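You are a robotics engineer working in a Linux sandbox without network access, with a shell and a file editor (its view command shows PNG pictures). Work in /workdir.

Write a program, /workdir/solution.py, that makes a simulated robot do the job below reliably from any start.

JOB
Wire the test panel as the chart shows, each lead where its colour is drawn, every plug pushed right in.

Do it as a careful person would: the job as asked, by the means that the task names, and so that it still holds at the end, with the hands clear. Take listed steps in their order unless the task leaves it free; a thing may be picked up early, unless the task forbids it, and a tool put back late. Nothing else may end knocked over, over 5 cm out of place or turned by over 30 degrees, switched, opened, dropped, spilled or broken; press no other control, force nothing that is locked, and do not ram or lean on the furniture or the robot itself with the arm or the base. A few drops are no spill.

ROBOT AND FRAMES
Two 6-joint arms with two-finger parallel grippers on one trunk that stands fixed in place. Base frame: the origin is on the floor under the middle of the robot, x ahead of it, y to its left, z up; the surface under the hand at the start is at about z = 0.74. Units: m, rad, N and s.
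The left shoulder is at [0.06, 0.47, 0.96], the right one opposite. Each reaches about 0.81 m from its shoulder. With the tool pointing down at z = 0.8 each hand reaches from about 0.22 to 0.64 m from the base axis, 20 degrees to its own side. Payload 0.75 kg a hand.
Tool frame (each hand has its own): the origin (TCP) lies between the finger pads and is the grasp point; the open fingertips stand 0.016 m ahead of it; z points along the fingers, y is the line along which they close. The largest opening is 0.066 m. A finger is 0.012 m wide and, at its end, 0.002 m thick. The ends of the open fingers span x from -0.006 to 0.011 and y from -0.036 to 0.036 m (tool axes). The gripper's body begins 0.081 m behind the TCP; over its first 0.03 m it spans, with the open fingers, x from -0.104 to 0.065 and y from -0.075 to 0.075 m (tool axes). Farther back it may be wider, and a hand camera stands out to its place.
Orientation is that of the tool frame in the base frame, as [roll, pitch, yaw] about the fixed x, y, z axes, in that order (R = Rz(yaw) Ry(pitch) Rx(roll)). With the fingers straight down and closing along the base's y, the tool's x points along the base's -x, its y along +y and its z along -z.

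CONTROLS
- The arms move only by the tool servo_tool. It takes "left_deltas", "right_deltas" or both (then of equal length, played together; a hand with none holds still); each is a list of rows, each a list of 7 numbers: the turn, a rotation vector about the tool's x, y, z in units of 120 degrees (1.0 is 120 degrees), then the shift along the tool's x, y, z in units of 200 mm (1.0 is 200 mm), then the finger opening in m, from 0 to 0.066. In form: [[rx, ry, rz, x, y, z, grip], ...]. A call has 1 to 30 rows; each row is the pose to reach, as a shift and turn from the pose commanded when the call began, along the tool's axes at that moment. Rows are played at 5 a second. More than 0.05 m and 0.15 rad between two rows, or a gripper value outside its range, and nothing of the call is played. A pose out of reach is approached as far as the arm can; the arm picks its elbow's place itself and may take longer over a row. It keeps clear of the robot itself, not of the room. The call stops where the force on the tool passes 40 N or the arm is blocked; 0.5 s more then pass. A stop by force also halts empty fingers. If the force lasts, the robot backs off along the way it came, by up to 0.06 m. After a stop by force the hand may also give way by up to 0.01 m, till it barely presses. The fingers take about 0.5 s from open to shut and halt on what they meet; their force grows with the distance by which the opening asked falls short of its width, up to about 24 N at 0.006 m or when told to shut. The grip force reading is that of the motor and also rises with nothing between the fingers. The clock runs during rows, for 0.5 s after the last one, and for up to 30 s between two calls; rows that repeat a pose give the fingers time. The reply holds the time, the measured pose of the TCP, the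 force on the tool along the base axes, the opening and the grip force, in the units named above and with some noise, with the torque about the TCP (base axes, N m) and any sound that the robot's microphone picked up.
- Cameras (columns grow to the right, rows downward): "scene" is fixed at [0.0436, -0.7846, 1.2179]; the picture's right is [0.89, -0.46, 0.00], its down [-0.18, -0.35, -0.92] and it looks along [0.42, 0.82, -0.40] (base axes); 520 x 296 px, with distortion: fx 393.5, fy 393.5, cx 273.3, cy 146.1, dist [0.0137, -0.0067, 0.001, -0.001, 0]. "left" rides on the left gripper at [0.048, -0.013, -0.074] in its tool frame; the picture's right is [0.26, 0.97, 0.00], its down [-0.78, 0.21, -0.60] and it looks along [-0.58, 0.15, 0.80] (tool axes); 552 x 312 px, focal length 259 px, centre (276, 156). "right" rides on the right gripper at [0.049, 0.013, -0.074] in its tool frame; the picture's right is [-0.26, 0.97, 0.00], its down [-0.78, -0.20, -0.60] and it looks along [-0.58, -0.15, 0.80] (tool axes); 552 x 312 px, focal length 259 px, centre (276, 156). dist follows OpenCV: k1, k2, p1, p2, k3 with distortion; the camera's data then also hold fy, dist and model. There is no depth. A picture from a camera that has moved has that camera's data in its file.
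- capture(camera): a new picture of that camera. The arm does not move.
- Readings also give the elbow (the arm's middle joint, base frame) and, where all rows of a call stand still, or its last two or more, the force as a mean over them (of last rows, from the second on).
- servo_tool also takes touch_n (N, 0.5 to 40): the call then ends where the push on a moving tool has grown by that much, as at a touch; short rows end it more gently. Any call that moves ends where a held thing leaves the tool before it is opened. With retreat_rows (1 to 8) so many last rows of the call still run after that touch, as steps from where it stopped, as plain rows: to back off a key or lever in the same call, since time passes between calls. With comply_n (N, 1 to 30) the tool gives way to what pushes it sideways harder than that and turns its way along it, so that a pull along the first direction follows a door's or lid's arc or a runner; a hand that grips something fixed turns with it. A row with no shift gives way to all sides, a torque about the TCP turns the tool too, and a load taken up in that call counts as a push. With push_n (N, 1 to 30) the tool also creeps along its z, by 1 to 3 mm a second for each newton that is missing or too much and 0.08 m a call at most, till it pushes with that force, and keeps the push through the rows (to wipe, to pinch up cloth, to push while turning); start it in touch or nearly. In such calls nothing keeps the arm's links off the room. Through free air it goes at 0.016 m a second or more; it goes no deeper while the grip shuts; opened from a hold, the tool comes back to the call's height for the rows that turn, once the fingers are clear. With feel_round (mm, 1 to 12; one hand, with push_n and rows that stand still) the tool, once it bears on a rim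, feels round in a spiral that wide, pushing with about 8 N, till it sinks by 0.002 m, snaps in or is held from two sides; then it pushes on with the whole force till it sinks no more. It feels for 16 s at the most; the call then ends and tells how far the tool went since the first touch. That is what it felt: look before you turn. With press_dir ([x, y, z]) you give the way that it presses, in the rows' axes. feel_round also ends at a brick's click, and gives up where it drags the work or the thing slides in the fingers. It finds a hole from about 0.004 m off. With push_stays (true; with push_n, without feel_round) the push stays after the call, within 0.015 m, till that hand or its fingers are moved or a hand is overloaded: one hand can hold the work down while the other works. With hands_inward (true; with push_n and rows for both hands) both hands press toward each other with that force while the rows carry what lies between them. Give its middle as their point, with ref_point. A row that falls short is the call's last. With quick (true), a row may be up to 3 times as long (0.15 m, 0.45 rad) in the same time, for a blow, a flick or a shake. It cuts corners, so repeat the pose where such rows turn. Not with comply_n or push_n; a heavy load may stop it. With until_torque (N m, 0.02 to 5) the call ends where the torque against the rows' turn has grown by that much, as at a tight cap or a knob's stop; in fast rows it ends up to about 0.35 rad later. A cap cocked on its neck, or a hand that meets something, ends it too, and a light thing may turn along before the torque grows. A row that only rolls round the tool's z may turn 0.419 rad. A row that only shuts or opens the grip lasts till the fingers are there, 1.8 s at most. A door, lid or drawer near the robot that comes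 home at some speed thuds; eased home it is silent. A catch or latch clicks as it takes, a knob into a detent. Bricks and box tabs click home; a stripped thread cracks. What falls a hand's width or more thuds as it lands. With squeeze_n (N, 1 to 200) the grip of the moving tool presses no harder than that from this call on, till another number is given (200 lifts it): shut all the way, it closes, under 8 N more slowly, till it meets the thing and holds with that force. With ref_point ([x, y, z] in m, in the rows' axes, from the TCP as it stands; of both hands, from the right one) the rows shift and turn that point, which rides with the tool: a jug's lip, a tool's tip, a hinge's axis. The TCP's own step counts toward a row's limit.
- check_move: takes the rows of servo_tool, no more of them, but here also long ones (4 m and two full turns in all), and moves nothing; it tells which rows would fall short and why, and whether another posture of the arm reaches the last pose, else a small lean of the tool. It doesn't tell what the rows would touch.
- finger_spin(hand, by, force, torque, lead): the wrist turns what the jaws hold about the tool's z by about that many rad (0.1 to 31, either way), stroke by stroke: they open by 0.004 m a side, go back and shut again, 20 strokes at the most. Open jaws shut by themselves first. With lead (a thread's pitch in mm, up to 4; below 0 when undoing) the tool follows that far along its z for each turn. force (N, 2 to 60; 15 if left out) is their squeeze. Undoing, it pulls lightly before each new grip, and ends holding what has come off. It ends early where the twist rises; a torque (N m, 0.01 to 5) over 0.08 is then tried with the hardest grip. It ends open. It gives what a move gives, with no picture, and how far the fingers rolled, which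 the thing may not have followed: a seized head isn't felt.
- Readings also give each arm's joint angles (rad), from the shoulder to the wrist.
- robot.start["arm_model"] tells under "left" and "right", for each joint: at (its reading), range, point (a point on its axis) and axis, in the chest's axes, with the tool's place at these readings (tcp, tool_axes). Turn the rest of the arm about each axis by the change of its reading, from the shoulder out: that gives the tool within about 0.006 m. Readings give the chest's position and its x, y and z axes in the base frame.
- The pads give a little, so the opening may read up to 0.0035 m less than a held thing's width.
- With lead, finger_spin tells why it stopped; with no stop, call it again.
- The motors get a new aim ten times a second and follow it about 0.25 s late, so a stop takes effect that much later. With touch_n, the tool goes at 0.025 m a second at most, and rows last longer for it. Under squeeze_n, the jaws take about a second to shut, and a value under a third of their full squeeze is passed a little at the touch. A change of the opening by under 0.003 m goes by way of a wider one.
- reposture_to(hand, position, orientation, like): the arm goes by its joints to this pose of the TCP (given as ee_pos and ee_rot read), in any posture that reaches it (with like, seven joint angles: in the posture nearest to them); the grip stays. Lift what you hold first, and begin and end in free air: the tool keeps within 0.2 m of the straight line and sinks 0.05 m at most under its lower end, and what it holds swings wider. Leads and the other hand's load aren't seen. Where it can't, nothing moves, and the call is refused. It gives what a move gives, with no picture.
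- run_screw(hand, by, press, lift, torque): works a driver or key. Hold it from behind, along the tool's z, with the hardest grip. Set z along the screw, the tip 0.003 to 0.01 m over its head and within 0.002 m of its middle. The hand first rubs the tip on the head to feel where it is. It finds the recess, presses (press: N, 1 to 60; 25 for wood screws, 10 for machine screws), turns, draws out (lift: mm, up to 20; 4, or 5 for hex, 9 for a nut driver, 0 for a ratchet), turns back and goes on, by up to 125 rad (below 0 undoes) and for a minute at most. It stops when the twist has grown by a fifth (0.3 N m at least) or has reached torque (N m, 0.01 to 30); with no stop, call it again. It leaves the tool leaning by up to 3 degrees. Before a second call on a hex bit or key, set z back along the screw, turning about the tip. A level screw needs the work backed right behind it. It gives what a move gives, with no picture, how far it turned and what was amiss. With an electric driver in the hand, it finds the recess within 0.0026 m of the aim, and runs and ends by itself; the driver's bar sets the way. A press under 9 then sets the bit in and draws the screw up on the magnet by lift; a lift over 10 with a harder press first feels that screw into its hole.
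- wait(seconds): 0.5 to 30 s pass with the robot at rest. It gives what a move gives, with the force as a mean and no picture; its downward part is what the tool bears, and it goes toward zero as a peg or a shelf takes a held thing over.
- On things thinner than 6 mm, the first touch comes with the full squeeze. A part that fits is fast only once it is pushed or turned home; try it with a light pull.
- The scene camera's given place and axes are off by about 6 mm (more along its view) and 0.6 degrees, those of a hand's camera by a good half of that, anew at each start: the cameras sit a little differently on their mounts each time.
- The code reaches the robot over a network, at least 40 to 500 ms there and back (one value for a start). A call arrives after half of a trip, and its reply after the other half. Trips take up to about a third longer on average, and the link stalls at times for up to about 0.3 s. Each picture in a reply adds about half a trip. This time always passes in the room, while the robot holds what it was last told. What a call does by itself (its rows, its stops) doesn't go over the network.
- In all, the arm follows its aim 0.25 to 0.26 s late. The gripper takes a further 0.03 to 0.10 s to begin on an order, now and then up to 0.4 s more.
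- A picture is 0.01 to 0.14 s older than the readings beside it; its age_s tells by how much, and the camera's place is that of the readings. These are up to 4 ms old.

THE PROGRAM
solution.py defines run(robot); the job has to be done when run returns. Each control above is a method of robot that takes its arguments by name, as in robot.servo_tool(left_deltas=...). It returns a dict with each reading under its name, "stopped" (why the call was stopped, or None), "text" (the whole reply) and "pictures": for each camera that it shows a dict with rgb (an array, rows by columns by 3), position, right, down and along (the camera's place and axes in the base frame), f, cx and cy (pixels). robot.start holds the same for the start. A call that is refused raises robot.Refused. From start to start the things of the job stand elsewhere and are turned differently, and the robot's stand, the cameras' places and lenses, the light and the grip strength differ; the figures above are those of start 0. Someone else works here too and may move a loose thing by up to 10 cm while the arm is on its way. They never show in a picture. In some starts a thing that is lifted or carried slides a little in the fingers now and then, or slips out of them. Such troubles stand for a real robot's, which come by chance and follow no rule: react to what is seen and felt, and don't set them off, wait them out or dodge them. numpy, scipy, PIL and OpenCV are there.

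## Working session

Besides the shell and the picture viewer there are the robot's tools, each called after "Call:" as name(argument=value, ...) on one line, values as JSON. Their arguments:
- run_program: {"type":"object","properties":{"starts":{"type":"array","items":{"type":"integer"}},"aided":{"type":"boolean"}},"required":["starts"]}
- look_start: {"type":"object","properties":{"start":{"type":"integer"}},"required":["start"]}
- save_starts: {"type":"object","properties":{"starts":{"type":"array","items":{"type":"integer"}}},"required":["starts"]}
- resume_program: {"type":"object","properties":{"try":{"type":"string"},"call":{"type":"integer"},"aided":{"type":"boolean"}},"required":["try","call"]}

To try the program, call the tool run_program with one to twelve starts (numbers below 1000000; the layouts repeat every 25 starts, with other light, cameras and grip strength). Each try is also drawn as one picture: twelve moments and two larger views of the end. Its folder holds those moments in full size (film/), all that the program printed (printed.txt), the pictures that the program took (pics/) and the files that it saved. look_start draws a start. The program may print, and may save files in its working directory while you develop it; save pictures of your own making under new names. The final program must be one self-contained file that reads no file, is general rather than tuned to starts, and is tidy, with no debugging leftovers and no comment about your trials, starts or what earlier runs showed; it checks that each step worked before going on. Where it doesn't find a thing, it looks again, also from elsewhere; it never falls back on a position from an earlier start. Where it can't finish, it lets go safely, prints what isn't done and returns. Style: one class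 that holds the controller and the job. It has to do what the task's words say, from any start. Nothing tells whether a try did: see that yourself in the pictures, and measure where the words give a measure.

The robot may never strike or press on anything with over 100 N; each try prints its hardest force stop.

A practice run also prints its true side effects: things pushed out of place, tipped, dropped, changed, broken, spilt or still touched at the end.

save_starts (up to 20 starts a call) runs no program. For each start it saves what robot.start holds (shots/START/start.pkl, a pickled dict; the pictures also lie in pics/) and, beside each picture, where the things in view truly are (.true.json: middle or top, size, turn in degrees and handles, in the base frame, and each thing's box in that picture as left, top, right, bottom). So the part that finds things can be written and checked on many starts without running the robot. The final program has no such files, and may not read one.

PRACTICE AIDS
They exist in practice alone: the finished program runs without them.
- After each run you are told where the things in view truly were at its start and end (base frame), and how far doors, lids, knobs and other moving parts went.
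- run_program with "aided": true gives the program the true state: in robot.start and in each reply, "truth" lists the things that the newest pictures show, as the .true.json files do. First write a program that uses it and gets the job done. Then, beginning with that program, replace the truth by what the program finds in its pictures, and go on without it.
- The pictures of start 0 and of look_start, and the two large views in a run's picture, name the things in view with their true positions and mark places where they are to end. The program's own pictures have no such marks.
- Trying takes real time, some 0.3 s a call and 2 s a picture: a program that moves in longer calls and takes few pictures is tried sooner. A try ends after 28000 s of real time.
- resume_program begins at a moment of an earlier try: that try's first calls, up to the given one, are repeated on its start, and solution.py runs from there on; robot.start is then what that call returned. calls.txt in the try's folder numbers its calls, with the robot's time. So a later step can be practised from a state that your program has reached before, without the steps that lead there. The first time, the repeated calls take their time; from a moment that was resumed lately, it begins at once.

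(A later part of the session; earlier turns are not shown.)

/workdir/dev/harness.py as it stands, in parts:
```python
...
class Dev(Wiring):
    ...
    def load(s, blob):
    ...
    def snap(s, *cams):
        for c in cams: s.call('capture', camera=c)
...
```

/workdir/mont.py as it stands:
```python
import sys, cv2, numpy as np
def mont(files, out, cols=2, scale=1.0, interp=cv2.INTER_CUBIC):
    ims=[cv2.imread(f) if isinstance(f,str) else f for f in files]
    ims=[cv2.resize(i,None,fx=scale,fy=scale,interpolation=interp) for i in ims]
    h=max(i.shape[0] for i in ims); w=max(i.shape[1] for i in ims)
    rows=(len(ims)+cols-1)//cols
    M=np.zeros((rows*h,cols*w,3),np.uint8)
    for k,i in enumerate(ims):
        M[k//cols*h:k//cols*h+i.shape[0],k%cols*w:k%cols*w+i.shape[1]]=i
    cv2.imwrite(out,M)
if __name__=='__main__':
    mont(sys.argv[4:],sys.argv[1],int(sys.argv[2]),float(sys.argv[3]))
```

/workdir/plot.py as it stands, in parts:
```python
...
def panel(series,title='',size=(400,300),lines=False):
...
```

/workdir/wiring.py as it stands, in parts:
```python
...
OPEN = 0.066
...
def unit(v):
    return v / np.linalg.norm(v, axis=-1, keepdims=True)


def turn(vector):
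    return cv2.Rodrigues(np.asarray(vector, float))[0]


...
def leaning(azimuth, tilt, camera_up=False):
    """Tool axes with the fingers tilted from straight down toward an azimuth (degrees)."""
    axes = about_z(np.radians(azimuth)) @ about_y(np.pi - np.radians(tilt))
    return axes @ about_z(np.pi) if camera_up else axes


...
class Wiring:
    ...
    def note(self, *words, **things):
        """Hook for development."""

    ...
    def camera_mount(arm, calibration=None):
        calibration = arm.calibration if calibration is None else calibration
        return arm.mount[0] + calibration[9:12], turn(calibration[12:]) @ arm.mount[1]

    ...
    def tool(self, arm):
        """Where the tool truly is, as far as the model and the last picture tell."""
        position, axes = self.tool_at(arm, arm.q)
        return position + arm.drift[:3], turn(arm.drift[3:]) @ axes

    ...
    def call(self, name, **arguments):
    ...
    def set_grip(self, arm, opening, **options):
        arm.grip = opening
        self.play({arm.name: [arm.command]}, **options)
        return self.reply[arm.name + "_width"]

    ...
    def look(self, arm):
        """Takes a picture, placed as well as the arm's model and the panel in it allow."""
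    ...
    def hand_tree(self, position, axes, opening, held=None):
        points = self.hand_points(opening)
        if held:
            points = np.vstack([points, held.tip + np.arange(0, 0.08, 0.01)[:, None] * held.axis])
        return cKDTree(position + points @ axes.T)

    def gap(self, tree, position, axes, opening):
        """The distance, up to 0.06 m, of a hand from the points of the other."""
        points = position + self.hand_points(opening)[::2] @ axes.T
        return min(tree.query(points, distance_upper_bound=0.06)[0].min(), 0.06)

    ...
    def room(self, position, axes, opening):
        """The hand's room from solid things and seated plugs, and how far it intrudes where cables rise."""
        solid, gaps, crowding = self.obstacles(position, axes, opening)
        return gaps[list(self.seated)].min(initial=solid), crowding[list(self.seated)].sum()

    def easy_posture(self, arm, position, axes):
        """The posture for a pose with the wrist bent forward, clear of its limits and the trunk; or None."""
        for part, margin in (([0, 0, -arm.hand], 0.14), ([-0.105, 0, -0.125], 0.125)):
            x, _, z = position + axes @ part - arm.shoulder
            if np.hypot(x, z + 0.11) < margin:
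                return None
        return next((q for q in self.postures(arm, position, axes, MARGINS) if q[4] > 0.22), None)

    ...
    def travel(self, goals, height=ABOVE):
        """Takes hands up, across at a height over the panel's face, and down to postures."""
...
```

```bash
cd /workdir; sed -n 805,895p wiring.py; echo ......; sed -n 1380,1434p wiring.py
```

```text
    def survey(self):
        """Finds the panel, calibrates both arms on it and maps its print."""
        views, self.texture = [], None

        def glance(arm, position, axes):
            view = self.look_from(arm, position, axes)
            view.rings = self.match_rings(view)
            views.append(view)
            self.note("glance", arm.name, view.rings and view.rings[0])
            return view

        left, right = self.arms["left"], self.arms["right"]
        self.park(right)
        for x, y in ((0.36, 0.05), (0.40, 0.12), (0.32, -0.03), (0.30, 0.15), (0.26, 0.05)):
            view = glance(left, np.array([x, y, 0.98]), leaning(-45, 0))
            if view.rings:
                break
        else:
            raise Trouble("the panel was not found")
        numbers, uv = view.rings
        self.panel = least_squares(
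            lambda x: (self.project(view, self.on_panel(SOCKETS[numbers], x)) - uv).ravel(),
            np.r_[self.on_level(view, uv, 0.8)[0].mean(axis=0), 0]).x
        for arm in (left, right):
            for azimuth, tilt, up, offset in ((10, 15, False, (-0.12, 0.02, 0.14)),
                                              (45, 5, False, (-0.06, 0.07, 0.14)),
                                              (75, 15, False, (-0.02, 0.12, 0.13)),
                                              (100, 20, True, (-0.01, 0.0, 0.16)),
                                              (90, 45, True, (0.01, 0.07, 0.15))):
                glance(arm, self.panel[:3] + np.array(offset) * [1, arm.side, 1],
                       leaning(-arm.side * azimuth, tilt, up))
            self.park(arm)
        self.calibrate(views)
        self.chart = self.panel
        self.learn_white(views)
        self.learn_texture([view for view in views if view.rings])

    # ---------------------------------------------------------------------- chart

    def learn_white(self, views):
        """Takes each camera's colour cast from the panel's white face."""
        points = self.on_panel(self.face_points()[::8, ::8])
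        for arm in self.arms.values():
            pixels = []
            for view in views:
                if view.arm is arm:
                    uv = self.project(view, points)
                    pixels.append(sample(view.rgb, uv)[self.inside(view, uv)])
            pixels = np.vstack(pixels)
            pixels = pixels[(pixels.min(axis=1) > 130) & (pixels.max(axis=1) < 245)]
            arm.white = np.median(pixels / pixels.mean(axis=1, keepdims=True), axis=0).astype(np.float32)

    def chart_dots(self, view):
        """The colours drawn on the chart's sockets, for those that a picture shows."""
        tint = view.smooth / view.arm.white
        strong = (np.ptp(tint, axis=2) > 0.2 * tint.max(axis=2) + 10).astype(np.uint8)
        strong = cv2.morphologyEx(strong, cv2.MORPH_OPEN, cv2.getStructuringElement(cv2.MORPH_ELLIPSE, (7, 7)))
        _, _, stats, pixels = cv2.connectedComponentsWithStats(strong)
        pixels = pixels[(stats[:, 2:4].max(axis=1) < 26) & (stats[:, 4] > 0.6 * stats[:, 2] * stats[:, 3])]
        board = about_z(self.panel[3]) @ about_y(-1.1)
        rays = self.rays(view, pixels) @ board
        behind = (self.on_panel(np.array([FACE[0] + 0.05, 0, 0])) - view.position) @ board[:, 2]
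        ahead = rays[:, 2] < -0.3
        flat = (rays[ahead] * behind / rays[ahead, 2:]) @ [1, 1j, 0]
        match = self.match_layout(flat, pixels[ahead], 0.7, 2.0)
        if not match or len(match[0]) < 9:
            return {}
        covered = cv2.dilate(self.finger_mask(view).astype(np.float32), np.ones((9, 9)))
        around = np.array([(u, v) for u in (-1.5, 0, 1.5) for v in (-1.5, 0, 1.5)])
        paper = np.percentile(sample(view.grey, match[1][:, None] + 8 * around), 85)
        return {number: np.median(sample(view.rgb, uv + around), axis=0) / view.arm.white * 230 / paper
                for number, uv in enumerate(match[2])
                if self.inside(view, uv, 6) and sample(covered, uv) == 0}

    def read_chart(self):
        """Reads from the chart which two sockets each colour joins."""
        seen = {}
        for hand, azimuth, tilt, offset in (
                ("left", 0, 25, (-0.04, 0.05, 0.18)), ("left", -20, 40, (-0.06, 0.06, 0.17)),
                ("left", -20, 30, (-0.04, 0.12, 0.19)), ("left", -10, 35, (-0.08, 0.0, 0.2)),
                ("right", 20, 40, (-0.06, -0.06, 0.17)), ("right", 0, 25, (-0.04, -0.05, 0.18))):
            arm = self.take_turn(hand)
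            view = self.look_from(arm, self.on_panel(np.array(offset)), leaning(azimuth, tilt))
            for number, colour in self.chart_dots(view).items():
                seen.setdefault(number, []).append(colour)
            if len(seen) < len(SOCKETS):
                continue
            colours = {number: np.median(seen[number], axis=0) for number in seen}
            gaps = sorted((np.linalg.norm(colours[a] - colours[b]), a, b)
                          for a in colours for b in colours if a < b)
            self.leads = []
......
                filled = [number for earlier in order for number in earlier.sockets]
                if lead.sockets[0] not in filled:
                    lateness = 2 * len(order) * SOCKETS[list(lead.sockets), 0].sum()
                    longer.setdefault(frozenset(filled + list(lead.sockets)), []).append(
                        (cost + self.share_out(lead, filled, ways) + lateness, order + [lead]))
            plans = [min(options, key=lambda plan: plan[0]) for options in longer.values()]
        self.leads = plans[0][1]

    def duties(self, arm, lead):
        """The free sockets of a lead that an arm is to fill."""
        return [number for number, hand in lead.hands.items() if hand == arm.name and number not in self.seated]

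    def choices(self, arm, lead, angles):
        """Holds by which an arm may take a plug, each with the cost of going on from it."""
        holds, numbers = [self.grasped(angle) for angle in angles], self.duties(arm, lead)
        return [(arm, held, min([7] + [self.way_in(arm, held, number)[0] for number in numbers])
                 + abs(angle - 44) / 45) for held, angle in zip(holds, angles)]

    @staticmethod
    def cable_room(arm, plug, position, axes):
        """How far the cable of a hanging plug passes in front of the motor, or on its inner side."""
        x, y, z = axes.T @ (plug.cable - position) - PINCH
        front = z * np.sin(np.radians(GRAZING)) - x * np.cos(np.radians(GRAZING))
        aside = -arm.side * y - 0.026
        return np.hypot(max(front, 0), max(aside, 0)) + min(max(front, aside), 0)

    def best_grasp(self, plug, choices, tree=None, chance=0.0, like=None):
        """The best way to take a plug, among choices of an arm, a hold and a cost.

        If the plug hangs from the other hand, the tree holds that hand's points.
        """
        grasps, hanging = [SimpleNamespace(cost=np.inf)], tree is not None
        across = unit(np.cross(plug.axis, [1, 0.02, 0.03] if abs(plug.axis[2]) > 0.7 else UP))
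        for (arm, held, cost), slant, roll in product(choices, (0, -0.2, 0.2, -0.4, 0.4) if hanging else (0,),
                                                      np.radians(range(0, 360, 10))):
            axis, opening = unit(held.axis + [0, slant, 0]), AROUND + 0.015 * abs(slant)
            inner, outer = unit(UP - axis * axis[2]), turn(roll * plug.axis) @ across
            axes = np.array([plug.axis, outer, np.cross(plug.axis, outer)]).T @ [axis, inner, np.cross(axis, inner)]
            position, ahead = plug.middle - axes @ PINCH, axes[:, 2]
            retreat = -ahead if hanging else unit(UP - ahead)
            q = self.easy_posture(arm, position, axes) if ahead[2] < 0.3 else None
            if q is None or self.easy_posture(arm, position + APPROACH * retreat, axes) is None:
                continue
            room, crowding = self.room(position + 0.002 * UP, axes, opening)
            if room < -0.002:
                continue
            total = (cost + self.strain(q) + 0.5 * crowding + 500 * max(0.001 - room, 0) + 3 * axes[2, 1] ** 2
                     + 1.5 * slant ** 2 + chance * self.random.random())
            if hanging:
                total += (2 * max(0.3 - ahead[0], 0) + 60 * max(0.025 - self.cable_room(arm, plug, position, axes), 0)
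                          + 60 * max(0.05 - self.gap(tree, position - 0.012 * ahead, axes, opening), 0)
                          - 2.2 * axes[2, 1] ** 2 + (0 if like is None else 1.5 - np.trace(axes.T @ like) / 2))
            grasps.append(SimpleNamespace(cost=total, arm=arm, plug=plug, axis=axis, axes=axes,
                                          position=position, retreat=retreat, opening=opening))
        return min(grasps, key=lambda grasp: grasp.cost)
```

```bash
cd /workdir; cat mk.py dev/job.py sm.py ins.py lg.py; cat off.py | head -120; cat ed.py
```

```text
"""mk.py experiment [run call]: builds solution.py for development"""
import sys, pickle, base64
s=open('wiring.py').read()+open('dev/harness.py').read()+open('dev/lib1.py').read()+open(f'dev/{sys.argv[1]}.py').read()
if len(sys.argv)>2:
    d=pickle.load(open(f'runs/{sys.argv[2]}/log.pkl','rb')); print(sorted(d['states']))
    s+='\nBLOB = %r\n'%base64.b64encode(d['states'][int(sys.argv[3])]).decode()
open('solution.py','w').write(s)
MAXT = 16
def experiment(d):
    connect = d.connect
    def conn(lead):
        connect(lead); d.save()
    d.connect = conn
    try:
        if d.panel is not None: d.prepare = lambda: None
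        else:
            prep = d.prepare
            def prepare():
                prep(); d.note('PLACES', [(l.sockets, None if l.place is None else l.place.round(3).tolist()) for l in d.leads]); d.mark('stock')
            d.prepare = prepare
        d.work()
        d.mark('end')
    finally:
        print('SEATED', len(d.seated), 'troubles', getattr(d, 'troubles', 0), 'calls', d.ncall, 'cpu', round(time.process_time()))
"""sm.py RUN: troubles by start"""
import sys,glob,re
for f in sorted(glob.glob(f'/workdir/runs/{sys.argv[1]}_start*/notes.txt'),key=lambda f:int(re.search(r'start(\d+)',f).group(1))):
    out=[]; last=None; lead=''
    for l in open(f):
        w=l.split()
        if len(w)<4 or not w[0].isdigit(): continue
        t=' '.join(w[3:])
        if w[3]=='share': lead='<'+','.join(f'{a}{b[0].upper()}' for a,b in re.findall(r"(\d+): '(\w+)'",t))+'>'; continue
        s=None
        if w[3]=='TROUBLE': s=t[8:].replace('a plug ','').replace('the ','')[:34]
        elif w[3]=='PANEL': s='PANEL'+t[11:].split(']')[0]+']'
        elif w[3] in('swept','other','lay'): s=w[3]
        elif w[3]=='REPLY' and 'heard' in t and 'snap' not in t: s=t.split('heard: ')[1][:12]
        if s:
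            if s==last: out[-1]+='+'
            else: out.append(f'{lead} {w[0]} {s}'.strip()); lead=''
            last=s
    print('##',re.search(r'start(\d+)',f).group(1),'; '.join(out))
"""ins.py RUN [min attempts]: insertions that needed several attempts"""
import sys,glob,re
k=int(sys.argv[2]) if len(sys.argv)>2 else 2; tot=0; first=0
for f in sorted(glob.glob(f'/workdir/runs/{sys.argv[1]}_start*/notes.txt'),key=lambda f:int(re.search(r'start(\d+)',f).group(1))):
    cur=None; s=re.search(r'start(\d+)',f).group(1)
    for l in open(f):
        w=l.split()
        if len(w)<4 or not w[0].isdigit(): continue
        t=' '.join(w[3:])
        if w[3]=='inspect' and '041' in f: break
        if w[3]=='insert': cur=[f'{s}:{w[0]} {w[4]}{w[5][0].upper()}@{w[6]}']; n=0
        elif cur is None: continue
        elif w[3]=='MARK':
            tot+=1; first+=n==1
            if n>=k: print(' '.join(cur)[:int(sys.argv[3]) if len(sys.argv)>3 else 420])
            cur=None
        elif w[3]=='hover': n+=1
        elif w[3]=='stereo': cur.append('| s'+re.findall(r'\[([^]]*)\]',t)[1].replace('0.','.')[:4].strip()+'/%.2f'%float(re.findall(r'\[([^]]*)\]',t)[1].split()[1])+'a%.0f'%float(t.split(']')[1].split()[0]))
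        elif w[3]=='no': cur.append('| nofix'+t[10:].replace('False','F').replace('True','T').replace(', ',''))
        elif w[3] in('dip','rub','pull'): cur.append(w[3][0]+'%.0f'%float(re.findall(r'\[([^]]*)\]',t)[0].split()[2]))
        elif w[3]=='push':
            v=[float(x) for x in re.findall(r'\[([^]]*)\]',t)[0].split()]; cur.append('P%.1f'%v[2]+('(%.0f)'%(v[0]**2+v[1]**2)**.5 if v[0]**2+v[1]**2>3 else ''))
        elif w[3] in('swept','other','SEAT'): cur.append(w[3]+(w[6] if w[3]=='SEAT' else ''))
        elif w[3]=='TROUBLE': cur.append('!!'+t[8:30])
        elif 'heard' in t: cur.append(t.split('heard: ')[1][:4].upper())
print(first,'of',tot,'at once')
"""lg.py RUN [from to] [all]: the log, shortened"""
import sys,re
run=sys.argv[1]; lo=int(sys.argv[2]) if len(sys.argv)>2 else 0; hi=int(sys.argv[3]) if len(sys.argv)>3 else 10**9
skip=sys.argv[4].split(',') if len(sys.argv)>4 else ['fix','stock','glance']
import os
f=f'/workdir/runs/{run}/notes.txt'
for l in open(f if os.path.exists(f) else f'/workdir/runs/{run}/printed.txt'):
    w=l.split()
    if len(w)>3 and w[0].isdigit():
        if not lo<=int(w[0])<=hi or w[3] in skip: continue
        l=re.sub(r'( \| )?stops so far: \d+, the hardest at \d+ N','',l)
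        if l.split()[3:]==['REPLY']: continue
        l=l.replace('out of reach, approached as far as the arm can','SHORT')
        l=' '.join(w[:1]+l.split()[3:])
    print(l.rstrip()[:190])
"""offline replay of a logged try with the present code"""
import pickle, sys, numpy as np, cv2, base64
class Done(Exception): pass
class Replay:
    offline=True
    class Refused(Exception): pass
    def __init__(s, run, at=None):
        s.d=pickle.load(open(f'/workdir/runs/{run}/log.pkl','rb')); s.start=s.d['start']; s.i=0 if at is None else at-s.d['first']
    def get(s,i):
        r=dict(s.d['log'][i][2]); r['pictures']={k:{**p,'rgb':cv2.imdecode(np.frombuffer(p['rgb'],np.uint8),1)[...,::-1]} for k,p in r['pictures'].items()}; return r
    def __getattr__(s,name):
        def f(**a):
            if s.i>=len(s.d['log']): raise Done('end')
            n,b,r=s.d['log'][s.i]
            if n!=name: raise Done(f'diverged at {s.i+s.d["first"]+1}: {name} vs {n}')
            s.i+=1
            if isinstance(r,tuple): raise s.Refused(*r)
            return s.get(s.i-1)
        return f
def load(run, at=None, exp=None):
    G={}; exec(compile(open('/workdir/wiring.py').read(),'wiring.py','exec'),G); exec(compile(open('/workdir/dev/harness.py').read(),'dev/harness.py','exec'),G)
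    exec(compile(open('/workdir/dev/lib1.py').read(),'dev/lib1.py','exec'),G)
    if exp: exec(compile(open(f'/workdir/dev/{exp}.py').read(),f'dev/{exp}.py','exec'),G)
    r=Replay(run,at); d=G['Dev'](r)
    if at is not None and at in r.d['states']:
        d.load(base64.b64encode(r.d['states'][at]))
        j=r.i-1
        while j>=0 and (r.d['log'][j][0]=='capture' or isinstance(r.d['log'][j][2],tuple)): j-=1
        if j>=0: d.reply=r.get(j)
    elif r.d['blob']: d.load(r.d['blob'])
    return d,G

from types import SimpleNamespace
from mont import mont
_L={}
def log(run):
    if run not in _L: _L[run]=pickle.load(open(f'/workdir/runs/{run}/log.pkl','rb'))
    return _L[run]
def pic(run,n):
    L=log(run); p=list(L['log'][n-1-L['first']][2]['pictures'].values())[0]
    return cv2.imdecode(np.frombuffer(p['rgb'],np.uint8),1)
def captures(run):
    L=log(run); return [(i+1+L['first'],e[1]['camera']) for i,e in enumerate(L['log']) if e[0]=='capture']
def view(run,n,d=None):
    v=SimpleNamespace(**log(run)['meta'][n]); v.rgb=np.ascontiguousarray(pic(run,n)[...,::-1],dtype=np.float32); v.grey=v.rgb.mean(2); v.smooth=cv2.GaussianBlur(v.rgb,(0,0),0.7); v.number=n; v.misfit=None
    if d: v.fingers=d.finger_mask(v).astype(np.float32)
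    return v
def show(run,ns,cols=3,scale=1.0,out='/workdir/v/a.png'):
    ims=[]
    for n in ns:
        im=pic(run,n).copy(); cv2.putText(im,str(n),(4,16),0,0.55,(0,255,255),2); ims.append(im)
    mont(ims,out,cols,scale)
def draw_plug(d,v,p,half=None,scale=4,gamma=1.0):
    uv,n,w=d.outline(v,p.tip,p.axis); c=d.project(v,p.tip+0.026*p.axis)
    half=half or int(0.034*v.f/np.linalg.norm(p.tip-v.position))
    M=np.array([[scale,0,(half-c[0])*scale],[0,scale,(half-c[1])*scale]]); s=2*half*scale
    im=cv2.warpAffine((255*(v.rgb[...,::-1]/255)**gamma).astype(np.uint8),M,(s,s),flags=cv2.INTER_CUBIC)
    for q,k in zip(uv,w): cv2.circle(im,tuple(np.round(M@np.r_[q,1]).astype(int).tolist()),2,(255,0,255) if k>0 else (0,255,255),-1)
    cv2.circle(im,tuple(np.round(M@np.r_[d.project(v,p.tip),1]).astype(int).tolist()),2,(0,0,255),-1)
    return im
if __name__=='__main__':
    run=sys.argv[1]
    if len(sys.argv)==2: print(captures(run))
    else:
        ns=[]
        for a in sys.argv[4:]:
            if '-' in a:
                lo,hi=map(int,a.split('-')); ns+=[n for n,c in captures(run) if lo<=n<=hi]
            else: ns.append(int(a))
        show(run,ns,int(sys.argv[2]),float(sys.argv[3]))
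class Ed:
    def __init__(s): s.s=open('/workdir/wiring.py').read()
    def rep(s,a,b,n=1):
        assert s.s.count(a)==n,(s.s.count(a),a); s.s=s.s.replace(a,b)
    def between(s,a,b,new):
        assert s.s.count(a)==1,(s.s.count(a),a)
        i=s.s.index(a); j=len(s.s) if b is None else s.s.index(b,i+1); s.s=s.s[:i]+new+s.s[j:]
    def method(s,name,new):
        import re
        m=re.search(r'^(    @staticmethod\n)?    def %s\('%name,s.s,re.M); assert m,name
        n=re.search(r'(?<=\n)(    (@staticmethod|def |# ---)|\S)',s.s[m.end():])
        j=m.end()+n.start() if n else len(s.s)
        s.s=s.s[:m.start()]+(new.strip('\n')+'\n\n' if new.strip() else '')+s.s[j:]
    def save(s): compile(s.s,'w','exec'); open('/workdir/wiring.py','w').write(s.s.rstrip('\n')+'\n')
```

```bash
cd /workdir; grep -c SEAT runs/*/notes.txt | grep -v ":0" | head -40; grep -h SEAT runs/*/notes.txt | awk '{print $7}' | sort -n | uniq -c; cat dev/harness.py; cat dev/lib1.py | head -60; df -h /workdir | tail -1
```

```text
runs/038_start0/notes.txt:4
runs/038_start21/notes.txt:5
runs/038_start6/notes.txt:2
runs/038_start8/notes.txt:9
runs/039_start0/notes.txt:13
runs/039_start21/notes.txt:2
runs/039_start6/notes.txt:12
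runs/039_start8/notes.txt:5
runs/040_start0/notes.txt:17
runs/040_start2/notes.txt:15
runs/040_start21/notes.txt:18
runs/040_start8/notes.txt:18
runs/041_start5/notes.txt:1
runs/041_start9/notes.txt:1
      1 -1.75
      2 -1.5
      1 -1.25
      1 -1
      4 -0.75
     18 -0.5
     17 -0.25
     12 0
     20 True]
     24 0.25
     10 0.5
      4 0.75
      3 1
      1 1.25
      1 1.75
      1 2
      2 2.75

# ---- development harness
import pickle, time, base64, zlib, traceback, copy
np.set_printoptions(precision=4, suppress=True, linewidth=220)
def _fmt(w):
    if isinstance(w, (float, np.floating)): return '%.4g' % w
    if isinstance(w, np.ndarray) and w.dtype.kind == 'f': return '[' + ' '.join('%.4g' % round(v, 4 if np.abs(w).max() < 1.5 else 1) for v in w.ravel()) + ']'
    return str(w)
class Abort(Exception): pass
class Dev(Wiring):
    def __init__(s, robot):
        s.log = []; s.meta = {}; s.ncall = 0; s.t0 = time.time(); s.states = {}
        if 'left' in robot.start['pictures'] and 'right' in robot.start['pictures'] and 'arm_model' in robot.start: super().__init__(robot)
        else: s.robot, s.reply = robot, robot.start
    quiet = False
    def note(s, *w, **k):
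        if s.quiet or (w and isinstance(w[0], str) and w[0] in globals().get('MUTE', ())): return
        line = ' '.join(['%4d %5.0f %5.0f' % (s.ncall, s.reply['t'], time.time()-s.t0)] + [_fmt(x) for x in w])
        if getattr(s.robot, 'offline', False) is True: print(line)
        else:
            with open('notes.txt', 'a') as f: print(line, file=f)
        if w and isinstance(w[0], str) and w[0] == 'TROUBLE':
            s.troubles = getattr(s, 'troubles', 0) + 1
            if isinstance(w[1], ValueError): s.note('TRACE', ''.join(traceback.format_exception(w[1])[-4:]))
            if globals().get('MAXT'):
                s.snap('scene', 'left', 'right')
                if s.troubles >= MAXT: raise Abort()
    def call(s, name, **a):
        s.ncall += 1
        try:
            r = super().call(name, **a)
        except Trouble as e:
            if isinstance(e.__cause__, s.robot.Refused): s.log.append((name, a, e.args))
            raise
        c = dict(r); c['pictures'] = {k: {**p, 'rgb': cv2.imencode('.png', np.ascontiguousarray(p['rgb'][..., ::-1]))[1].tobytes()} for k, p in r.get('pictures', {}).items()}
        s.log.append((name, a, c))
        x = [l for l in r['text'].split('\n')[1:] if not any(k in l for k in ('_ee_', '_ft_', '_torque', '_width', 'gripper_force', 'joint angles', 'elbow', 'chest', 'joints allow', 'mean force', 'stops so far', 'truth'))]
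        if x: s.note('REPLY', ' | '.join(x)[:260])
        return r
    def look(s, arm, *a, **k):
        v = super().look(arm, *a, **k)
        s.meta[s.ncall] = {k: copy.deepcopy(x) for k, x in vars(v).items() if k not in ('rgb', 'grey', 'smooth', 'fingers', 'misfit')}; v.number = s.ncall
        return v
    def state(s):
        return {k: v for k, v in vars(s).items() if k not in ('robot', 'log', 'meta', 'states', 't0') and not callable(v)}
    def mark(s, name=None):
        s.states[s.ncall] = zlib.compress(pickle.dumps({**s.state(), 'reply': {**s.reply, 'pictures': {}}})); s.note('MARK', name)
    def load(s, blob):
        vars(s).update(pickle.loads(zlib.decompress(base64.b64decode(blob))))
        s.troubles = 0
        for a in s.arms.values(): a.stops = 0
        for l in s.leads: l.white = l.colour.min() > 190
        if getattr(s, 'chart', None) is None: s.chart = s.panel
        if not hasattr(s, 'random'): s.random = np.random.default_rng(0)
        for a in s.arms.values():
            if not hasattr(a, 'lead'): a.lead = LEAD.copy(); a.lead_spread = np.diag(LEAD_SPREAD**2)
    def save(s):
        if getattr(s.robot, 'offline', False) is not True:
            pickle.dump(dict(start=s.robot.start, log=s.log, states=s.states, meta=s.meta, first=s.ncall-len(s.log), blob=globals().get('BLOB')), open('log.pkl', 'wb'))
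    def where(s, arm, tag=''):
        p, R = s.tool(arm); s.note(tag, arm.name, 'tool', p, 'z', R[:, 2], 'q', arm.q.round(2), 'F', s.reply[arm.name+'_ft_force'], 'w', s.reply[arm.name+'_width'])
    def snap(s, *cams):
        for c in cams: s.call('capture', camera=c)
def run(robot):
    d = Dev(robot)
    if globals().get('BLOB'): d.load(BLOB)
    try:
        experiment(d)
    except Abort: print('aborted')
    finally:
        d.save()

cv2.setNumThreads(1)

cv2.setNumThreads(1)
def truth_held(d, arm):
    """true centre (mm, from the nearest socket's seated centre), yaw, tilt of the plug nearest the tool"""
    r = next((e[2] for e in d.log[::-1] if e[0] == 'capture'), {})
    th = r.get('truth') or []
    th = th.get('things', th) if isinstance(th, dict) else th
    p = d.tool(arm)[0]
    pl = [t for t in th if t['name'].endswith('plug')]
    if not pl: return None
    t = min(pl, key=lambda t: np.linalg.norm(np.array(t['centre']) - p))
    return t['centre'], t.get('yaw'), t.get('tilt')
def tell(d, arm, k, tag=''):
    v = d.look(arm); local = d.hand_view(v)
    old = arm.held; d.quiet = True
    try: d.check_hold(arm, v, 6)
    except Trouble as t: d.quiet = False; d.note(t)
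    d.quiet = False
    h = arm.held; arm.held = old
    p, R = d.tool(arm); s = d.on_panel(SOCKETS[k])
    d.note(tag, 'tip', (1000*(p+R@h.tip-s)).round(1), 'mid', (1000*(p+R@(h.tip+MIDDLE*h.axis)-s)).round(1), 'in hand', (1000*h.tip).round(1), round(d.angle_of(h), 1), 'F' if v.fixed else 'nofix', d.reply[arm.name+'_ft_force'], truth_held(d, arm))
    return h
def hover(d, arm, k, az, heights=(0.012, 0.004, 0.003, 0.003)):
    for height in heights:
        d.line(arm, *d.over(arm, k, az, height), speed=0.08)
        miss = d.sight_tip(arm, k)
        if height < 0.01 and np.linalg.norm(miss[:2]) < 0.0012: break
def stereo(d, arm, k, tag=''):
    other = next(a for a in d.arms.values() if a is not arm)
    v = d.look(arm); w = d.look(other); p, R = d.tool(arm); s = d.on_panel(SOCKETS[k])
    fit = d.fit_plug([v, w], p + R@arm.held.tip, R@arm.held.axis, np.diag([0.003]*3+[0.1]*3)**2)
    fit = d.fit_plug([v, w], fit.tip, fit.axis, np.diag([0.003]*3+[0.1]*3)**2)
    h = SimpleNamespace(tip=R.T@(fit.tip-p), axis=R.T@fit.axis)
    d.note(tag, 'ST tip', (1000*(fit.tip-s)).round(1), 'lean', np.degrees(fit.axis[:2]).round(1), 'in hand', (1000*h.tip).round(1), round(d.angle_of(h), 1), fit.support.round(2), int(v.fixed), int(w.fixed), d.reply[arm.name+'_ft_force'], truth_held(d, arm))
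    return h
def regrip(d, arm, k, az, angle=45):
    d.set_grip(arm, CLEAR); arm.held = d.grasped(angle)
    for _ in range(2):
        d.line(arm, *d.over(arm, k, az, -PIN-0.0007), speed=0.05); d.look(arm)
    d.set_grip(arm, 0.0); arm.held = stereo(d, arm, k, 'regrip')
def pull(d, arm):
    d.line(arm, d.tool(arm)[0] + 0.032*UP, speed=0.04)
def est(d, arm, k, s=0.0):
    p, R = d.tool(arm); return (1000*(p+R@(arm.held.tip+s*arm.held.axis)-d.on_panel(SOCKETS[k]))).round(1)
def feel(d, arm, share, push, radius):
    J = d.jacobian(arm, arm.q, PINCH)[:3]; way = unit(J @ (SOFTNESS*-J[2])); way = unit(share*way - (1-share)*UP)
    r = d.call('servo_tool', **{arm.name+'_deltas': [[0.0]*7]*2}, push_n=push, press_dir=[float(v) for v in arm.command[1].T@way], feel_round=radius)
    if not r['stopped']:
        up = [float(v) for v in arm.command[1].T@UP*0.02/0.2]
        r = d.call('servo_tool', **{arm.name+'_deltas': [[0.0]*3+up+[0.0]]}, touch_n=0.5)
    arm.command = d.reading(arm)
def probe(d, arm, poses):
    p0, R0 = arm.command
    rows = [[float(v) for v in np.r_[turn_of(R0.T @ r) / np.radians(120), R0.T @ (p - p0) / 0.2, arm.grip]] for p, r in poses]
    d.ncall += 1
    try: r = d.robot.check_move(**{arm.name + '_deltas': rows})
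    except d.robot.Refused as e: d.log.append(('check_move', {}, e.args)); return 'REFUSED %s' % e
    d.log.append(('check_move', {'poses': poses}, {**r, 'pictures': {}}))
    return r['text']
def truths(d, colour):
/dev/vda        252G  8.0G   74G  10% /
```

```bash
cd /workdir; python sm.py 042; python ins.py 042 2
```

```text
## 27 <0L,6L> 97 lay+; <7R,16L> 515 an arm was stopped
## 28 <5R,12R> 104 lay+; <11L,14R> 535 is not where it was seen; 624 has swung in fingers; <10L,13R> 751 swept; 776 PANEL [-0.0026 0.0027 0 -0.0174]
## 31 
## 33 <3R,4R> 103 lay+
## 34 <0L,6L> 100 lay++; <9R,15L> 741 an arm was stopped; 764 other; 767 PANEL [-0.0861 -0.0663 0 0.4472]; 782 other; 784 PANEL [-0.0184 -0.0452 0 0.1105]; 787 an arm did not get to its goal; 798 PANEL [-0.0053 -0.019 0 0.0401]; 828 other; 843 has swung in fingers; 870 other+; 914 an arm was stopped; 941 other+; 988 did not go into its socket; 996 lay; 1001 an arm did not get to its goal; 1007 lay; 1011 an arm did not get to its goal; 1017 lay; 1021 an arm did not get to its goal; 1027 lay; 1031 an arm did not get to its goal; 1037 lay; <9L,15R> 1062 is not where it was seen; 1080 lies where no hand can take it; 1104 is not where it was seen; 1126 pop; 1127 an arm was stopped; 1138 lies where no hand can take it++
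## 37 <5R,12L> 326 other; <11L,14R> 473 left arm cannot reach [ 0.438 -0.1
## 39 <1L,2L> 100 lay+; <10R,13L> 599 swept+; 628 other; 652 has swung in fingers; 663 PANEL [-0.0089 -0.0074 0 -0.0425]; 669 is not where it was seen+++++++; 788 lay; <10R,13L> 959 is not where it was seen+; 1016 fingers did not get round a plug+; 1079 other
## 41 <0L,6L> 100 lay; <1L,2R> 220 swept; 223 other; 244 has swung in fingers; 251 lay; 255 PANEL [-0.0023 -0.0027 0 -0.0345]; <8R,17L> 725 other+; 772 swept; 792 did not go into its socket
## 43 <0L,6L> 98 lay+
## 46 <1L,2L> 100 lay+; <7L,16R> 436 swept; 439 other+; 474 has swung in fingers; <10R,13L> 677 other; 708 did not go into its socket
## 47 <5R,12R> 99 lay+
## 48 
27:647 17L@-20 | s.521/0.55a49 d-2 r-3 d-3 | s.559/0.59a48 d-3 r-4 d-4 P-8.7 P-13.6 SNAP P-15.4 P-15.4
28:598 11L@-65 | s.250/0.18a62 d1 r-4 d-4 P-2.1 | s.233/0.20a64 d0 r-3 d-3 !!a plug has swung in th
28:723 10L@-25 | s.556/0.38a49 d-3 P-7.6(2) P-10.0 P-12.5(2) P-14.0 P-13.7(5) swept | s.458/0.22a38 d-4 P-8.3 P-10.8 P-13.4 SNAP P-14.0
33:296 2R@15 | s.587/0.52a50 d-0 r-0 d-0 | s.590/0.57a50 d-0 r-3 d-4 P-5.1(3) P-9.1(2) P-9.9(3) SNAP P-15.6
34:747 15L@-25 | nofix[FF] d0 r0 d-0 | nofix[FF] other | nofix[FT] d2 r2 d1 | nofix[FF] other | s.338/0.47a54 !!an arm did not get to 
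34:793 15L@-55 | nofix[FT] d-0 r-1 d-0 | s.489/0.48a58 d-0 r1 d-1 | s.51/0.46a59 other | s.515/0.40a60 d-1 r1 d-1 !!a plug has swung in th
34:850 15L@-110 | nofix[FT] d-3 r-2 d-2 | nofix[FT] other | nofix[FT] d-2 r-3 d-3 | nofix[FT] other | nofix[FT] d-2 r-2 d-2 | nofix[FT] d-2 r-4 d-4 P-4.5(2) P-6.0(4) P-6.4(4) !!an arm was stopped
34:922 15L@-110 | nofix[FT] d0 r-4 d-4 P-4.0(3) P-4.8(4) | nofix[FT] other | nofix[FT] d-2 r-2 d-3 | nofix[FT] other | nofix[FT] d-1 r-3 d-3 P-3.6(3) P-4.3(4) | nofix[FT] d-0 r-2 d-2 | nofix[FT] d-1 r-1 d-2 !!a plug did not go into
37:242 6R@30 | s.523/0.50a48 d0 r1 d1 | s.503/0.33a49 d1 r-4 d-4 P-8.9 SNAP P-15.3(2) P-15.5 P-15.7
37:299 5R@25 | s.445/0.38a56 d-4 P-8.7 P-9.7 P-11.1 P-10.6 P-10.9(2) | s.499/0.13a59 other | s.501/0.16a58 d-3 P-8.5 P-10.2 SNAP P-14.5 P-14.6
39:568 10R@0 | s.482/0.48a49 d-1 r-5 d-5 P-8.4 P-11.6 P-13.6 P-14.0 P-14.4 p-12 swept | s.530/0.44a59 d-3 r-5 d-5 P-8.6 P-11.6 P-13.5 P-14.0 P-14.3 swept | nofix[FF] other | nofix[FF] d-6 P-6.9(2) P-7.6(2) P-10.4(6) P-14.4(5) P-14.7(5) p-1 !!a plug has swung in th
39:1064 10R@0 | nofix[FT] d0 r0 d-0 | nofix[TF] other | s.393/0.41a46 d-3 P-8.3 P-10.8 P-12.9 P-13.9 SNAP P-15.2
41:194 2R@25 | s.517/0.38a49 d-4 P-5.1(3) P-9.6 P-10.5 P-13.4 P-14.8 p-12 swept | nofix[FT] other | nofix[FT] d-0 r-3 d-3 P-4.9(5) P-7.7(4) P-9.8(4) P-9.6(5) P-10.0(4) !!a plug has swung in th
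41:618 7R@55 | s.392/0.34a43 d-1 r-3 d-2 | s.380/0.30a43 d-1 r-4 d-4 P-4.5 P-11.6 SNAP P-15.8 P-15.9
41:703 8R@25 | s.443/0.25a51 d0 r-3 d-4 P-4.6(4) P-8.0(3) P-4.5(8) | s.453/0.18a47 other | s.469/0.42a52 d-0 r-4 d-4 P0.3 | s.276/0.36a54 other | s.487/0.23a55 d-1 r-4 d-4 P-7.5 P-11.0 P-11.7(3) P-13.2 P-12.9 swept | s.389/0.28a57 d-1 r-2 d-2 | s.424/0.22a61 d-1 r-2 d-2 !!a plug did not go into
46:409 7L@-10 | s.454/0.45a48 d-4 P-8.5 P-10.1(2) P-11.0(2) P-14.6 P-13.3 swept | s.356/0.11a52 other | s.434/0.13a58 d0 r-2 d-2 | s.376/0.20a60 other | s.458/0.22a59 d-2 r-3 d-3 P-5.8(4) P-6.2(5) P-8.2(6) P-14.7(4) P-14.7(4) p-6 !!a plug has swung in th
46:565 11L@-75 | s.517/0.15a51 d1 r0 d-0 | s.498/0.26a53 d-3 r-7 d-7 P-9.7 P-12.4 SNAP P-14.8 P-14.9
46:640 10R@15 | s.400/0.46a48 d-3 P-3.6 P-6.2(4) P-6.5(4) P-9.0(3) P-9.5(2) | s.319/0.40a60 d1 r1 d1 | s.428/0.51a61 other | s.491/0.57a61 d1 r2 d2 | s.493/0.48a61 d1 r2 d2 | s.480/0.57a61 d1 r2 d2 !!a plug did not go into
207 of 227 at once
```

```bash
cd /workdir; grep SEAT runs/*/notes.txt | awk '$6=="True" && ($7>0.9 || $7<-0.9) || $6=="False"' ; echo; grep -h SEAT runs/038*/notes.txt | head -5;  grep -h SEAT runs/039*/notes.txt | head -5; python lg.py 042_start27 175 215
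```

```text
 102   278   345 SEAT 5 [True, True]
 138   344   468 SEAT 12 [True, True]
 194   453   635 SEAT 0 [True, True]
 215   482   682 SEAT 6 [True, True]
 120   286   384 SEAT 5 [True, True]
 103   260   291 SEAT 5 True -0.25 20.4 20.4
 148   337   394 SEAT 12 True -0.5 17.23 17.23
 198   443   511 SEAT 0 True -0.5 26.96 26.96
 216   467   543 SEAT 6 True -1.5 21.49 21.46
 263   562   649 SEAT 3 True 0.25 22.37 22.37
178 in air [0.3146 0.0162 0.9591] [0.0368 0.0511 0.998] [1.036 0.9286] [0.7947 0.7516] cable [19.4 13.8 122.8]
178 air grasp left 1.726 50 0 [0.7326 -0.1532 -0.6632] 0.02637
180 plug [0.3138 0.016 0.9592] [0.0434 0.0593 0.9973] [0.7441] 0.9748 [0 0 0] miss [-1.8 0 43]
182 plug [0.3135 0.016 0.9592] [0.0641 0.0611 0.9961] [0.708] 0.9939 [-0.3115 0.0001 -0.0005] miss [0.4 0.2 13.7]
184 plug [0.3129 0.016 0.9595] [0.0718 0.0599 0.9956] [0.7228] 0.9684 [-0.5999 0.0214 0.3033] miss [0.1288 0.6421 -0.3536]
186 hold left [26.9 -0.2 27.2] 52.02 [0.6174] 0.7124 was [26.6 0 27.3] 51.49 0.9024 0.7614
186 MARK (1, 2)
186 insert 1 left 5
190 hold left [26.4 0.1 27.9] 50.48 [0.5884] 0.8074 was [26.9 -0.2 27.2] 52.02 0.9114 1.018
192 few left 2 2 [0.0738 0.1858 0.3972]
193 hold left [26.1 0.1 28.4] 50.55 [0.4882] 0.8118 was [26.4 0.1 27.9] 50.48 0.8044 0.6396
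193 hold right [21.9 -0.6 31] 49.29 [0.4508] 0.7965 was [21.5 -0.5 31.2] 48.36 0.7694 0.6244
193 stereo [25.7 0.4 30.1] 49.01 [0.3275 0.4609] moved [-0.7 0.3 2.2]
195 hover [1.4 -1.3 7.5] 0.3673 0.65
196 dip [-0.7 0.1 -2.5] [-1.4, 0.6, 3.9]
197 rub [-0.7 0.1 -4.2] [8.2, -8.7, -5.2]
198 dip [-0.7 0.1 -3.9] [-1.7, 2.7, 3.1]
200 few left 2 2 [0.2403 0.5629 -0.2864]
200 hold left [25.9 0.3 29.3] 49.93 [0.5297] 0.9346 was [25.7 0.4 30.1] 49.01 0.9035 0.9481
200 push 0 [-0.1 0.2 -8.7] [-2.1, -0.6, 4.8]
201 push 3 [-0.3 0.3 -13] [-5.7, 5.9, 10.3]
202 REPLY heard: snap
202 push 7 [0.3 0.6 -15.9] [-7.7, 4.4, 17.9]
203 push 11 [0.4 0.6 -15.8] [-1.0, -2.3, 12.7]
206 withdraw left 1 1 [-0.0455 -0.0057 0.0391] [0.1678 0.018 -0.9857]
207 MARK (1, 2)
207 insert 2 right 25
209 few right 3 3 [-0.9281 0.5354 -0.0906]
209 hold right [23.2 0.1 27.9] 49.21 [0.5919] 0.7489 was [21.5 -0.5 31.2] 48.36 0.7625 1.893
212 hold right [23.2 0 28.1] 49.6 [0.5069] 0.8328 was [23.2 0.1 27.9] 49.21 0.84 0.1682
212 stereo [21.9 -0.5 30] 47.46 [0.5174 0.5389] moved [-1.3 -0.7 2.1]
213 hover [0.9 0.9 6] 0.4113 0.5
214 dip [0.1 -0.1 -2.7] [-2.5, -7.0, 5.2]
215 rub [0.6 0.1 -5] [6.2, 13.2, -2.5]
```

```bash
cd /workdir; python lg.py 042_start34 700 770 fix,stock,glance,flat,width,few,hold; sed -n '722,748p' runs/042_start34/calls.txt | cut -c1-150; grep -n "" runs/042_start34/notes.txt | awk '$2>=719 && $2<=722' | head -3; cat st.py
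```

```text
701 plug [0.3498 0.2851 0.7558] [-0.0686 0.9976 -0.0001] [0.3532] 0.8339 [0.1462 -0.8113 -0.0236] miss [-5 2.7 16.2]
703 plug [0.35 0.2858 0.7557] [-0.0679 0.9977 -0.0001] [0.4775] 0.7815 [0.18 0.6536 -0.0903] miss [-1 2.6 1.1]
706 MARK (9, 15)
713 in air [0.3159 -0.0145 0.9569] [0.0481 -0.0828 0.9954] [0.9962 0.9451] [0.6655 0.7548] cable [20.1 -19.5 125]
713 air grasp right 1.669 50 0 [0.7194 0.2057 -0.6634] 0.02513
715 plug [0.3156 -0.0146 0.957] [0.0533 -0.0914 0.9944] [0.7117] 0.9808 [0 0 0] miss [0.8 1.1 43]
717 plug [0.3147 -0.0147 0.9572] [0.042 -0.0989 0.9942] [0.7769] 0.9736 [-0.8969 -0.0369 0.1348] miss [1.7 -0.5 13.8]
719 plug [0.3139 -0.015 0.9575] [0.0428 -0.0961 0.9944] [0.7787] 0.9822 [-0.7301 -0.3286 0.3072] miss [0.4028 1.048 0.5122]
721 MARK (9, 15)
721 insert 9 right 5
728 stereo [26 -0.1 30.9] 49.25 [0.3159 0.3666] moved [-0.3 -0.3 1.9]
730 hover [0.7 2.2 6.8] 0.6405 0.65
731 dip [-0.8 0.2 -3.7] [-1.4, -6.4, 3.9]
733 push 0 [-0.4 -0.1 -8.2] [-1.1, 2.4, 5.0]
734 push 3 [-0.6 0.2 -12.7] [-7.6, -12.7, 12.4]
735 REPLY heard: snap
735 push 7 [-0.6 0.3 -16.3] [1.6, 3.9, 9.2]
736 push 11 [-0.6 0.3 -16.4] [-1.2, 1.8, 14.8]
739 withdraw right 1 1 [-0.0543 -0.018 0.0392] [0.1671 0.0076 -0.9859]
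740 MARK (9, 15)
740 insert 15 left -25
741 REPLY stopped in row 3 (right hand): the force on the tool passed its limit at 40 N (the readings are from after the stop); the commanded pose is now the measured one
741 TROUBLE an arm was stopped
746 withdraw right 1 1 [-0.02 -0.019 0.0594] [0.1271 -0.0646 -0.9898]
747 MARK (9, 15)
747 insert 15 left -25
753 no stereo [False, False]
756 hover [0.7 -0.7 4.3] 0.4225 0.8
757 dip [-1.275 -0.9362 0.0787] [-4.6, 4.5, 11.3]
758 rub [0.3 -2.5 0.1] [3.4, -5.9, -1.3]
759 dip [0.2 -2.6 -0.1] [-3.9, 5.7, 11.4]
764 no stereo [False, False]
764 other lookout
767 PANEL MOVED [-0.0861 -0.0663 0 0.4472] 9
767 no stereo [False, True]
722 1631.4 s servo_tool
723 1635.3 s servo_tool
724 1639.5 s servo_tool
725 1639.8 s capture
726 1641.9 s servo_tool
727 1642.3 s capture
728 1642.9 s capture
729 1644.5 s servo_tool
730 1645.5 s servo_tool
731 1647.3 s servo_tool
732 1648.6 s servo_tool
733 1648.9 s capture
734 1650.6 s servo_tool
735 1651.7 s servo_tool
736 1652.8 s servo_tool
737 1654.1 s servo_tool
738 1655.3 s servo_tool
739 1656.8 s servo_tool
740 1659.9 s servo_tool
741 1662.4 s servo_tool
742 1662.8 s capture
743 1663.2 s capture
744 1663.8 s capture
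745 1665.3 s servo_tool
746 1666.8 s servo_tool
747 1668.3 s servo_tool
748 1673.6 s servo_tool
694: 719  1622  2948 few right 2 3 [-0.4259 -0.3093 0.2349]
695: 719  1622  2948 plug [0.3139 -0.015 0.9575] [0.0428 -0.0961 0.9944] [0.7787] 0.9822 [-0.7301 -0.3286 0.3072] miss [0.4028 1.048 0.5122]
696: 721  1624  2952 few right 2 4 [-0.0516 -0.0383 -0.0111]
"""st.py RUN:CALL ...: a force stop"""
from off import *
from scipy.spatial.transform import Rotation as Ro
np.set_printoptions(precision=3,suppress=True,linewidth=200)
for a in sys.argv[1:]:
    run,n=a.split(':'); n=int(n); L=log(run); E=L['log']; i=n-1-L['first']
    j=i-1
    while E[j][0]=='capture' or isinstance(E[j][2],tuple): j-=1
    r0,r1=E[j][2],E[i][2]; print(a,r1['stopped'],'|',[l for l in r1['text'].split('\n') if 'stopped' in l][0][60:260])
    for h in ('left','right'):
        R=Ro.from_euler('xyz',r0[h+'_ee_rot']).as_matrix(); rows=np.array(E[i][1].get(h+'_deltas',np.zeros((1,7))))
        p=np.array(r0[h+'_ee_pos'])+0.2*rows[:,3:6]@R.T
        print(' ',h,'from',np.array(r0[h+'_ee_pos']),'now',np.array(r1[h+'_ee_pos']),'F',r1[h+'_ft_force'],'w',r1[h+'_width'],'rows',len(rows),p[[min(k,len(p)-1) for k in (1,3,5)]].ravel())
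```

```bash
cd /workdir; python off.py 042_start34 3 0.9 723-746
```

```text
(no output)
```

View /workdir/v/a.png

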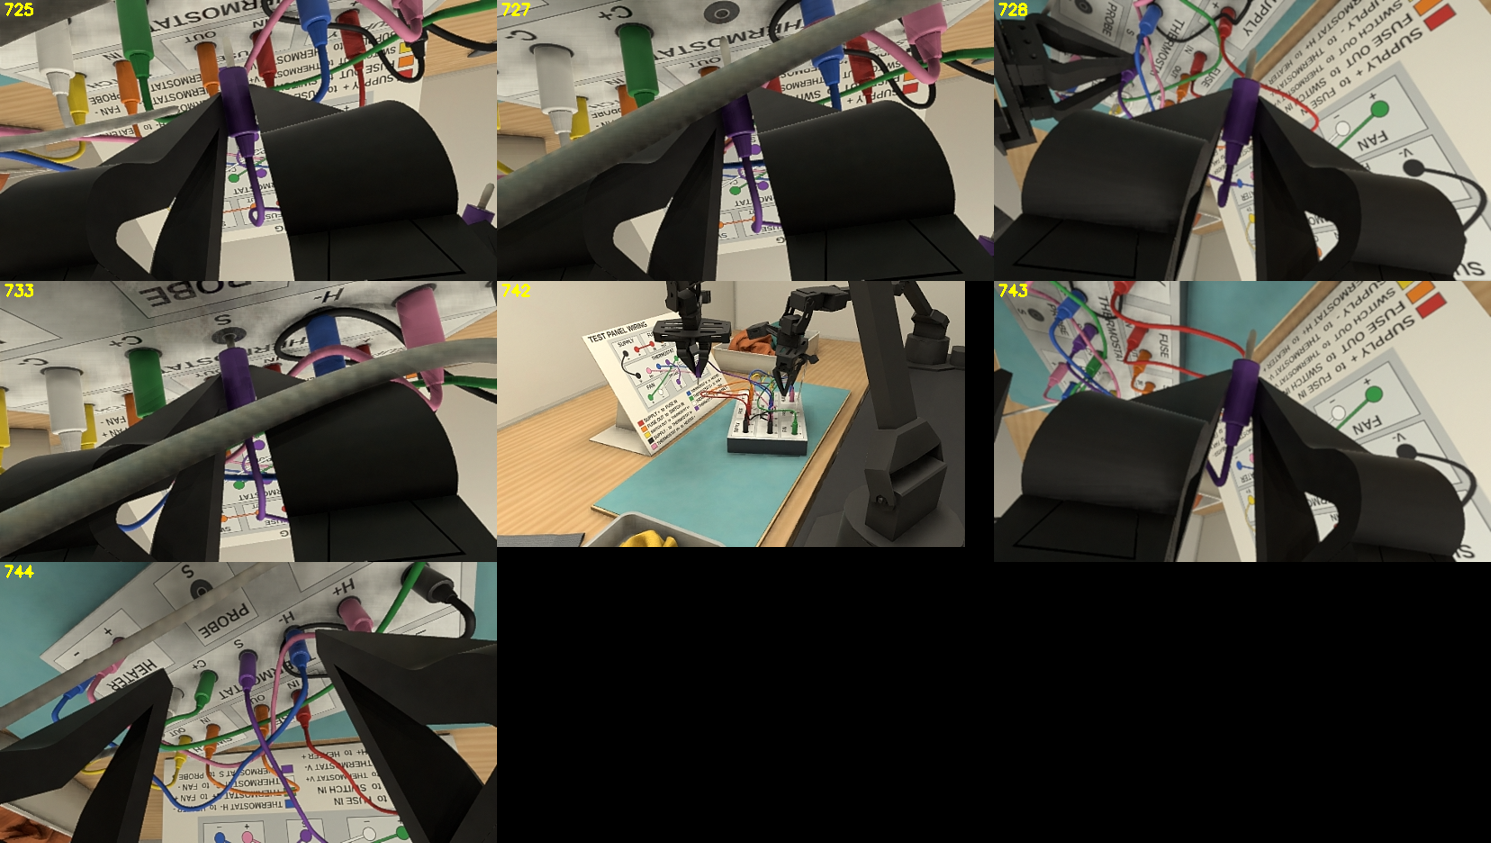

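```bash
cd /workdir; cat > dev/h1_t.py <<'EOF'
def replay(d, lo, hi, only=None):
    for n in range(lo, hi + 1):
        name, a = CALLS[n]
        if name == 'capture': continue
        a = {k: v for k, v in a.items() if not (only and k.endswith('_deltas') and not k.startswith(only))}
        for arm in d.arms.values():
            rows = a.get(arm.name + '_deltas')
            if rows:
                p, R = arm.command; r = np.array(rows[-1])
                arm.command = (p + R @ r[3:6] * 0.2, R @ turn(r[:3] * np.radians(120))); arm.grip = r[6]
        d.call(name, **a)
def around(d, arm, target, n=4, dist=0.24):
    other = d.other(arm); tree = d.hand_tree(*d.tool(other), other.grip); offset, mounting = d.camera_mount(arm)
    opts = []
    for az, tilt in product(range(-150, 91, 10), (0, 15, 30, 45, 60, 75)):
        axes = leaning(az, tilt); sight = axes @ mounting @ unit(np.array([0, -0.2, 1])); position = target - dist * sight - axes @ offset
        q = d.easy_posture(arm, position, axes)
        if q is not None and d.room(position, axes, OPEN)[0] > 0.03 and d.gap(tree, position, axes, OPEN) > 0.035 and position[2] > d.panel[2] + 0.06: opts.append((q, sight))
    sights = []
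    arm.grip = OPEN
    for k in range(n):
        if not opts: break
        q, sight = max(opts, key=lambda o: min([np.linalg.norm(o[1] - s) for s in sights] + [0.8]) + 0.3 * o[1][2])
        sights.append(sight); d.travel({arm.name: q}, 0.2); d.look(arm); d.note('sight', sight)
def experiment(d):
    L, R = d.arms['left'], d.arms['right']
    replay(d, 722, 724); d.snap('scene', 'right')
    replay(d, 725, 726); d.snap('scene', 'right')
    replay(d, 727, 736); d.snap('scene', 'right')
    d.set_grip(L, OPEN); L.held = None
    p, A = d.tool(R); around(d, L, p - 0.07 * A[:, 2])
    replay(d, 737, 739); d.snap('scene', 'right', 'left')
    replay(d, 740, 740); d.snap('scene', 'right', 'left')
    p, A = d.tool(R); around(d, L, p - 0.06 * A[:, 2])
EOF
cat > mkr.py <<'EOF'
"""mkr.py experiment run call last: like mk.py, with the logged calls up to last in CALLS"""
import sys, pickle, base64
s=open('wiring.py').read()+open('dev/harness.py').read()+open('dev/lib1.py').read()+open('dev/h_lib.py').read()+open(f'dev/{sys.argv[1]}.py').read()
d=pickle.load(open(f'runs/{sys.argv[2]}/log.pkl','rb')); a=int(sys.argv[3])
s+='\nBLOB = %r\n'%base64.b64encode(d['states'][a]).decode()
s+='CALLS = %r\n'%{n:d['log'][n-1-d['first']][:2] for n in range(a+1,int(sys.argv[4])+1)}
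open('solution.py','w').write(s)
EOF
python - <<'EOF'
s=open('/workdir/dev/h1_t.py').read(); i=s.index('def experiment')
open('/workdir/dev/h_lib.py','w').write(s[:i]); open('/workdir/dev/h1.py','w').write(s[i:])
EOF
python mkr.py h1 042_start34 721 741; python -c "compile(open('/workdir/solution.py').read(),'s','exec')"
```

```text
(no output)
```

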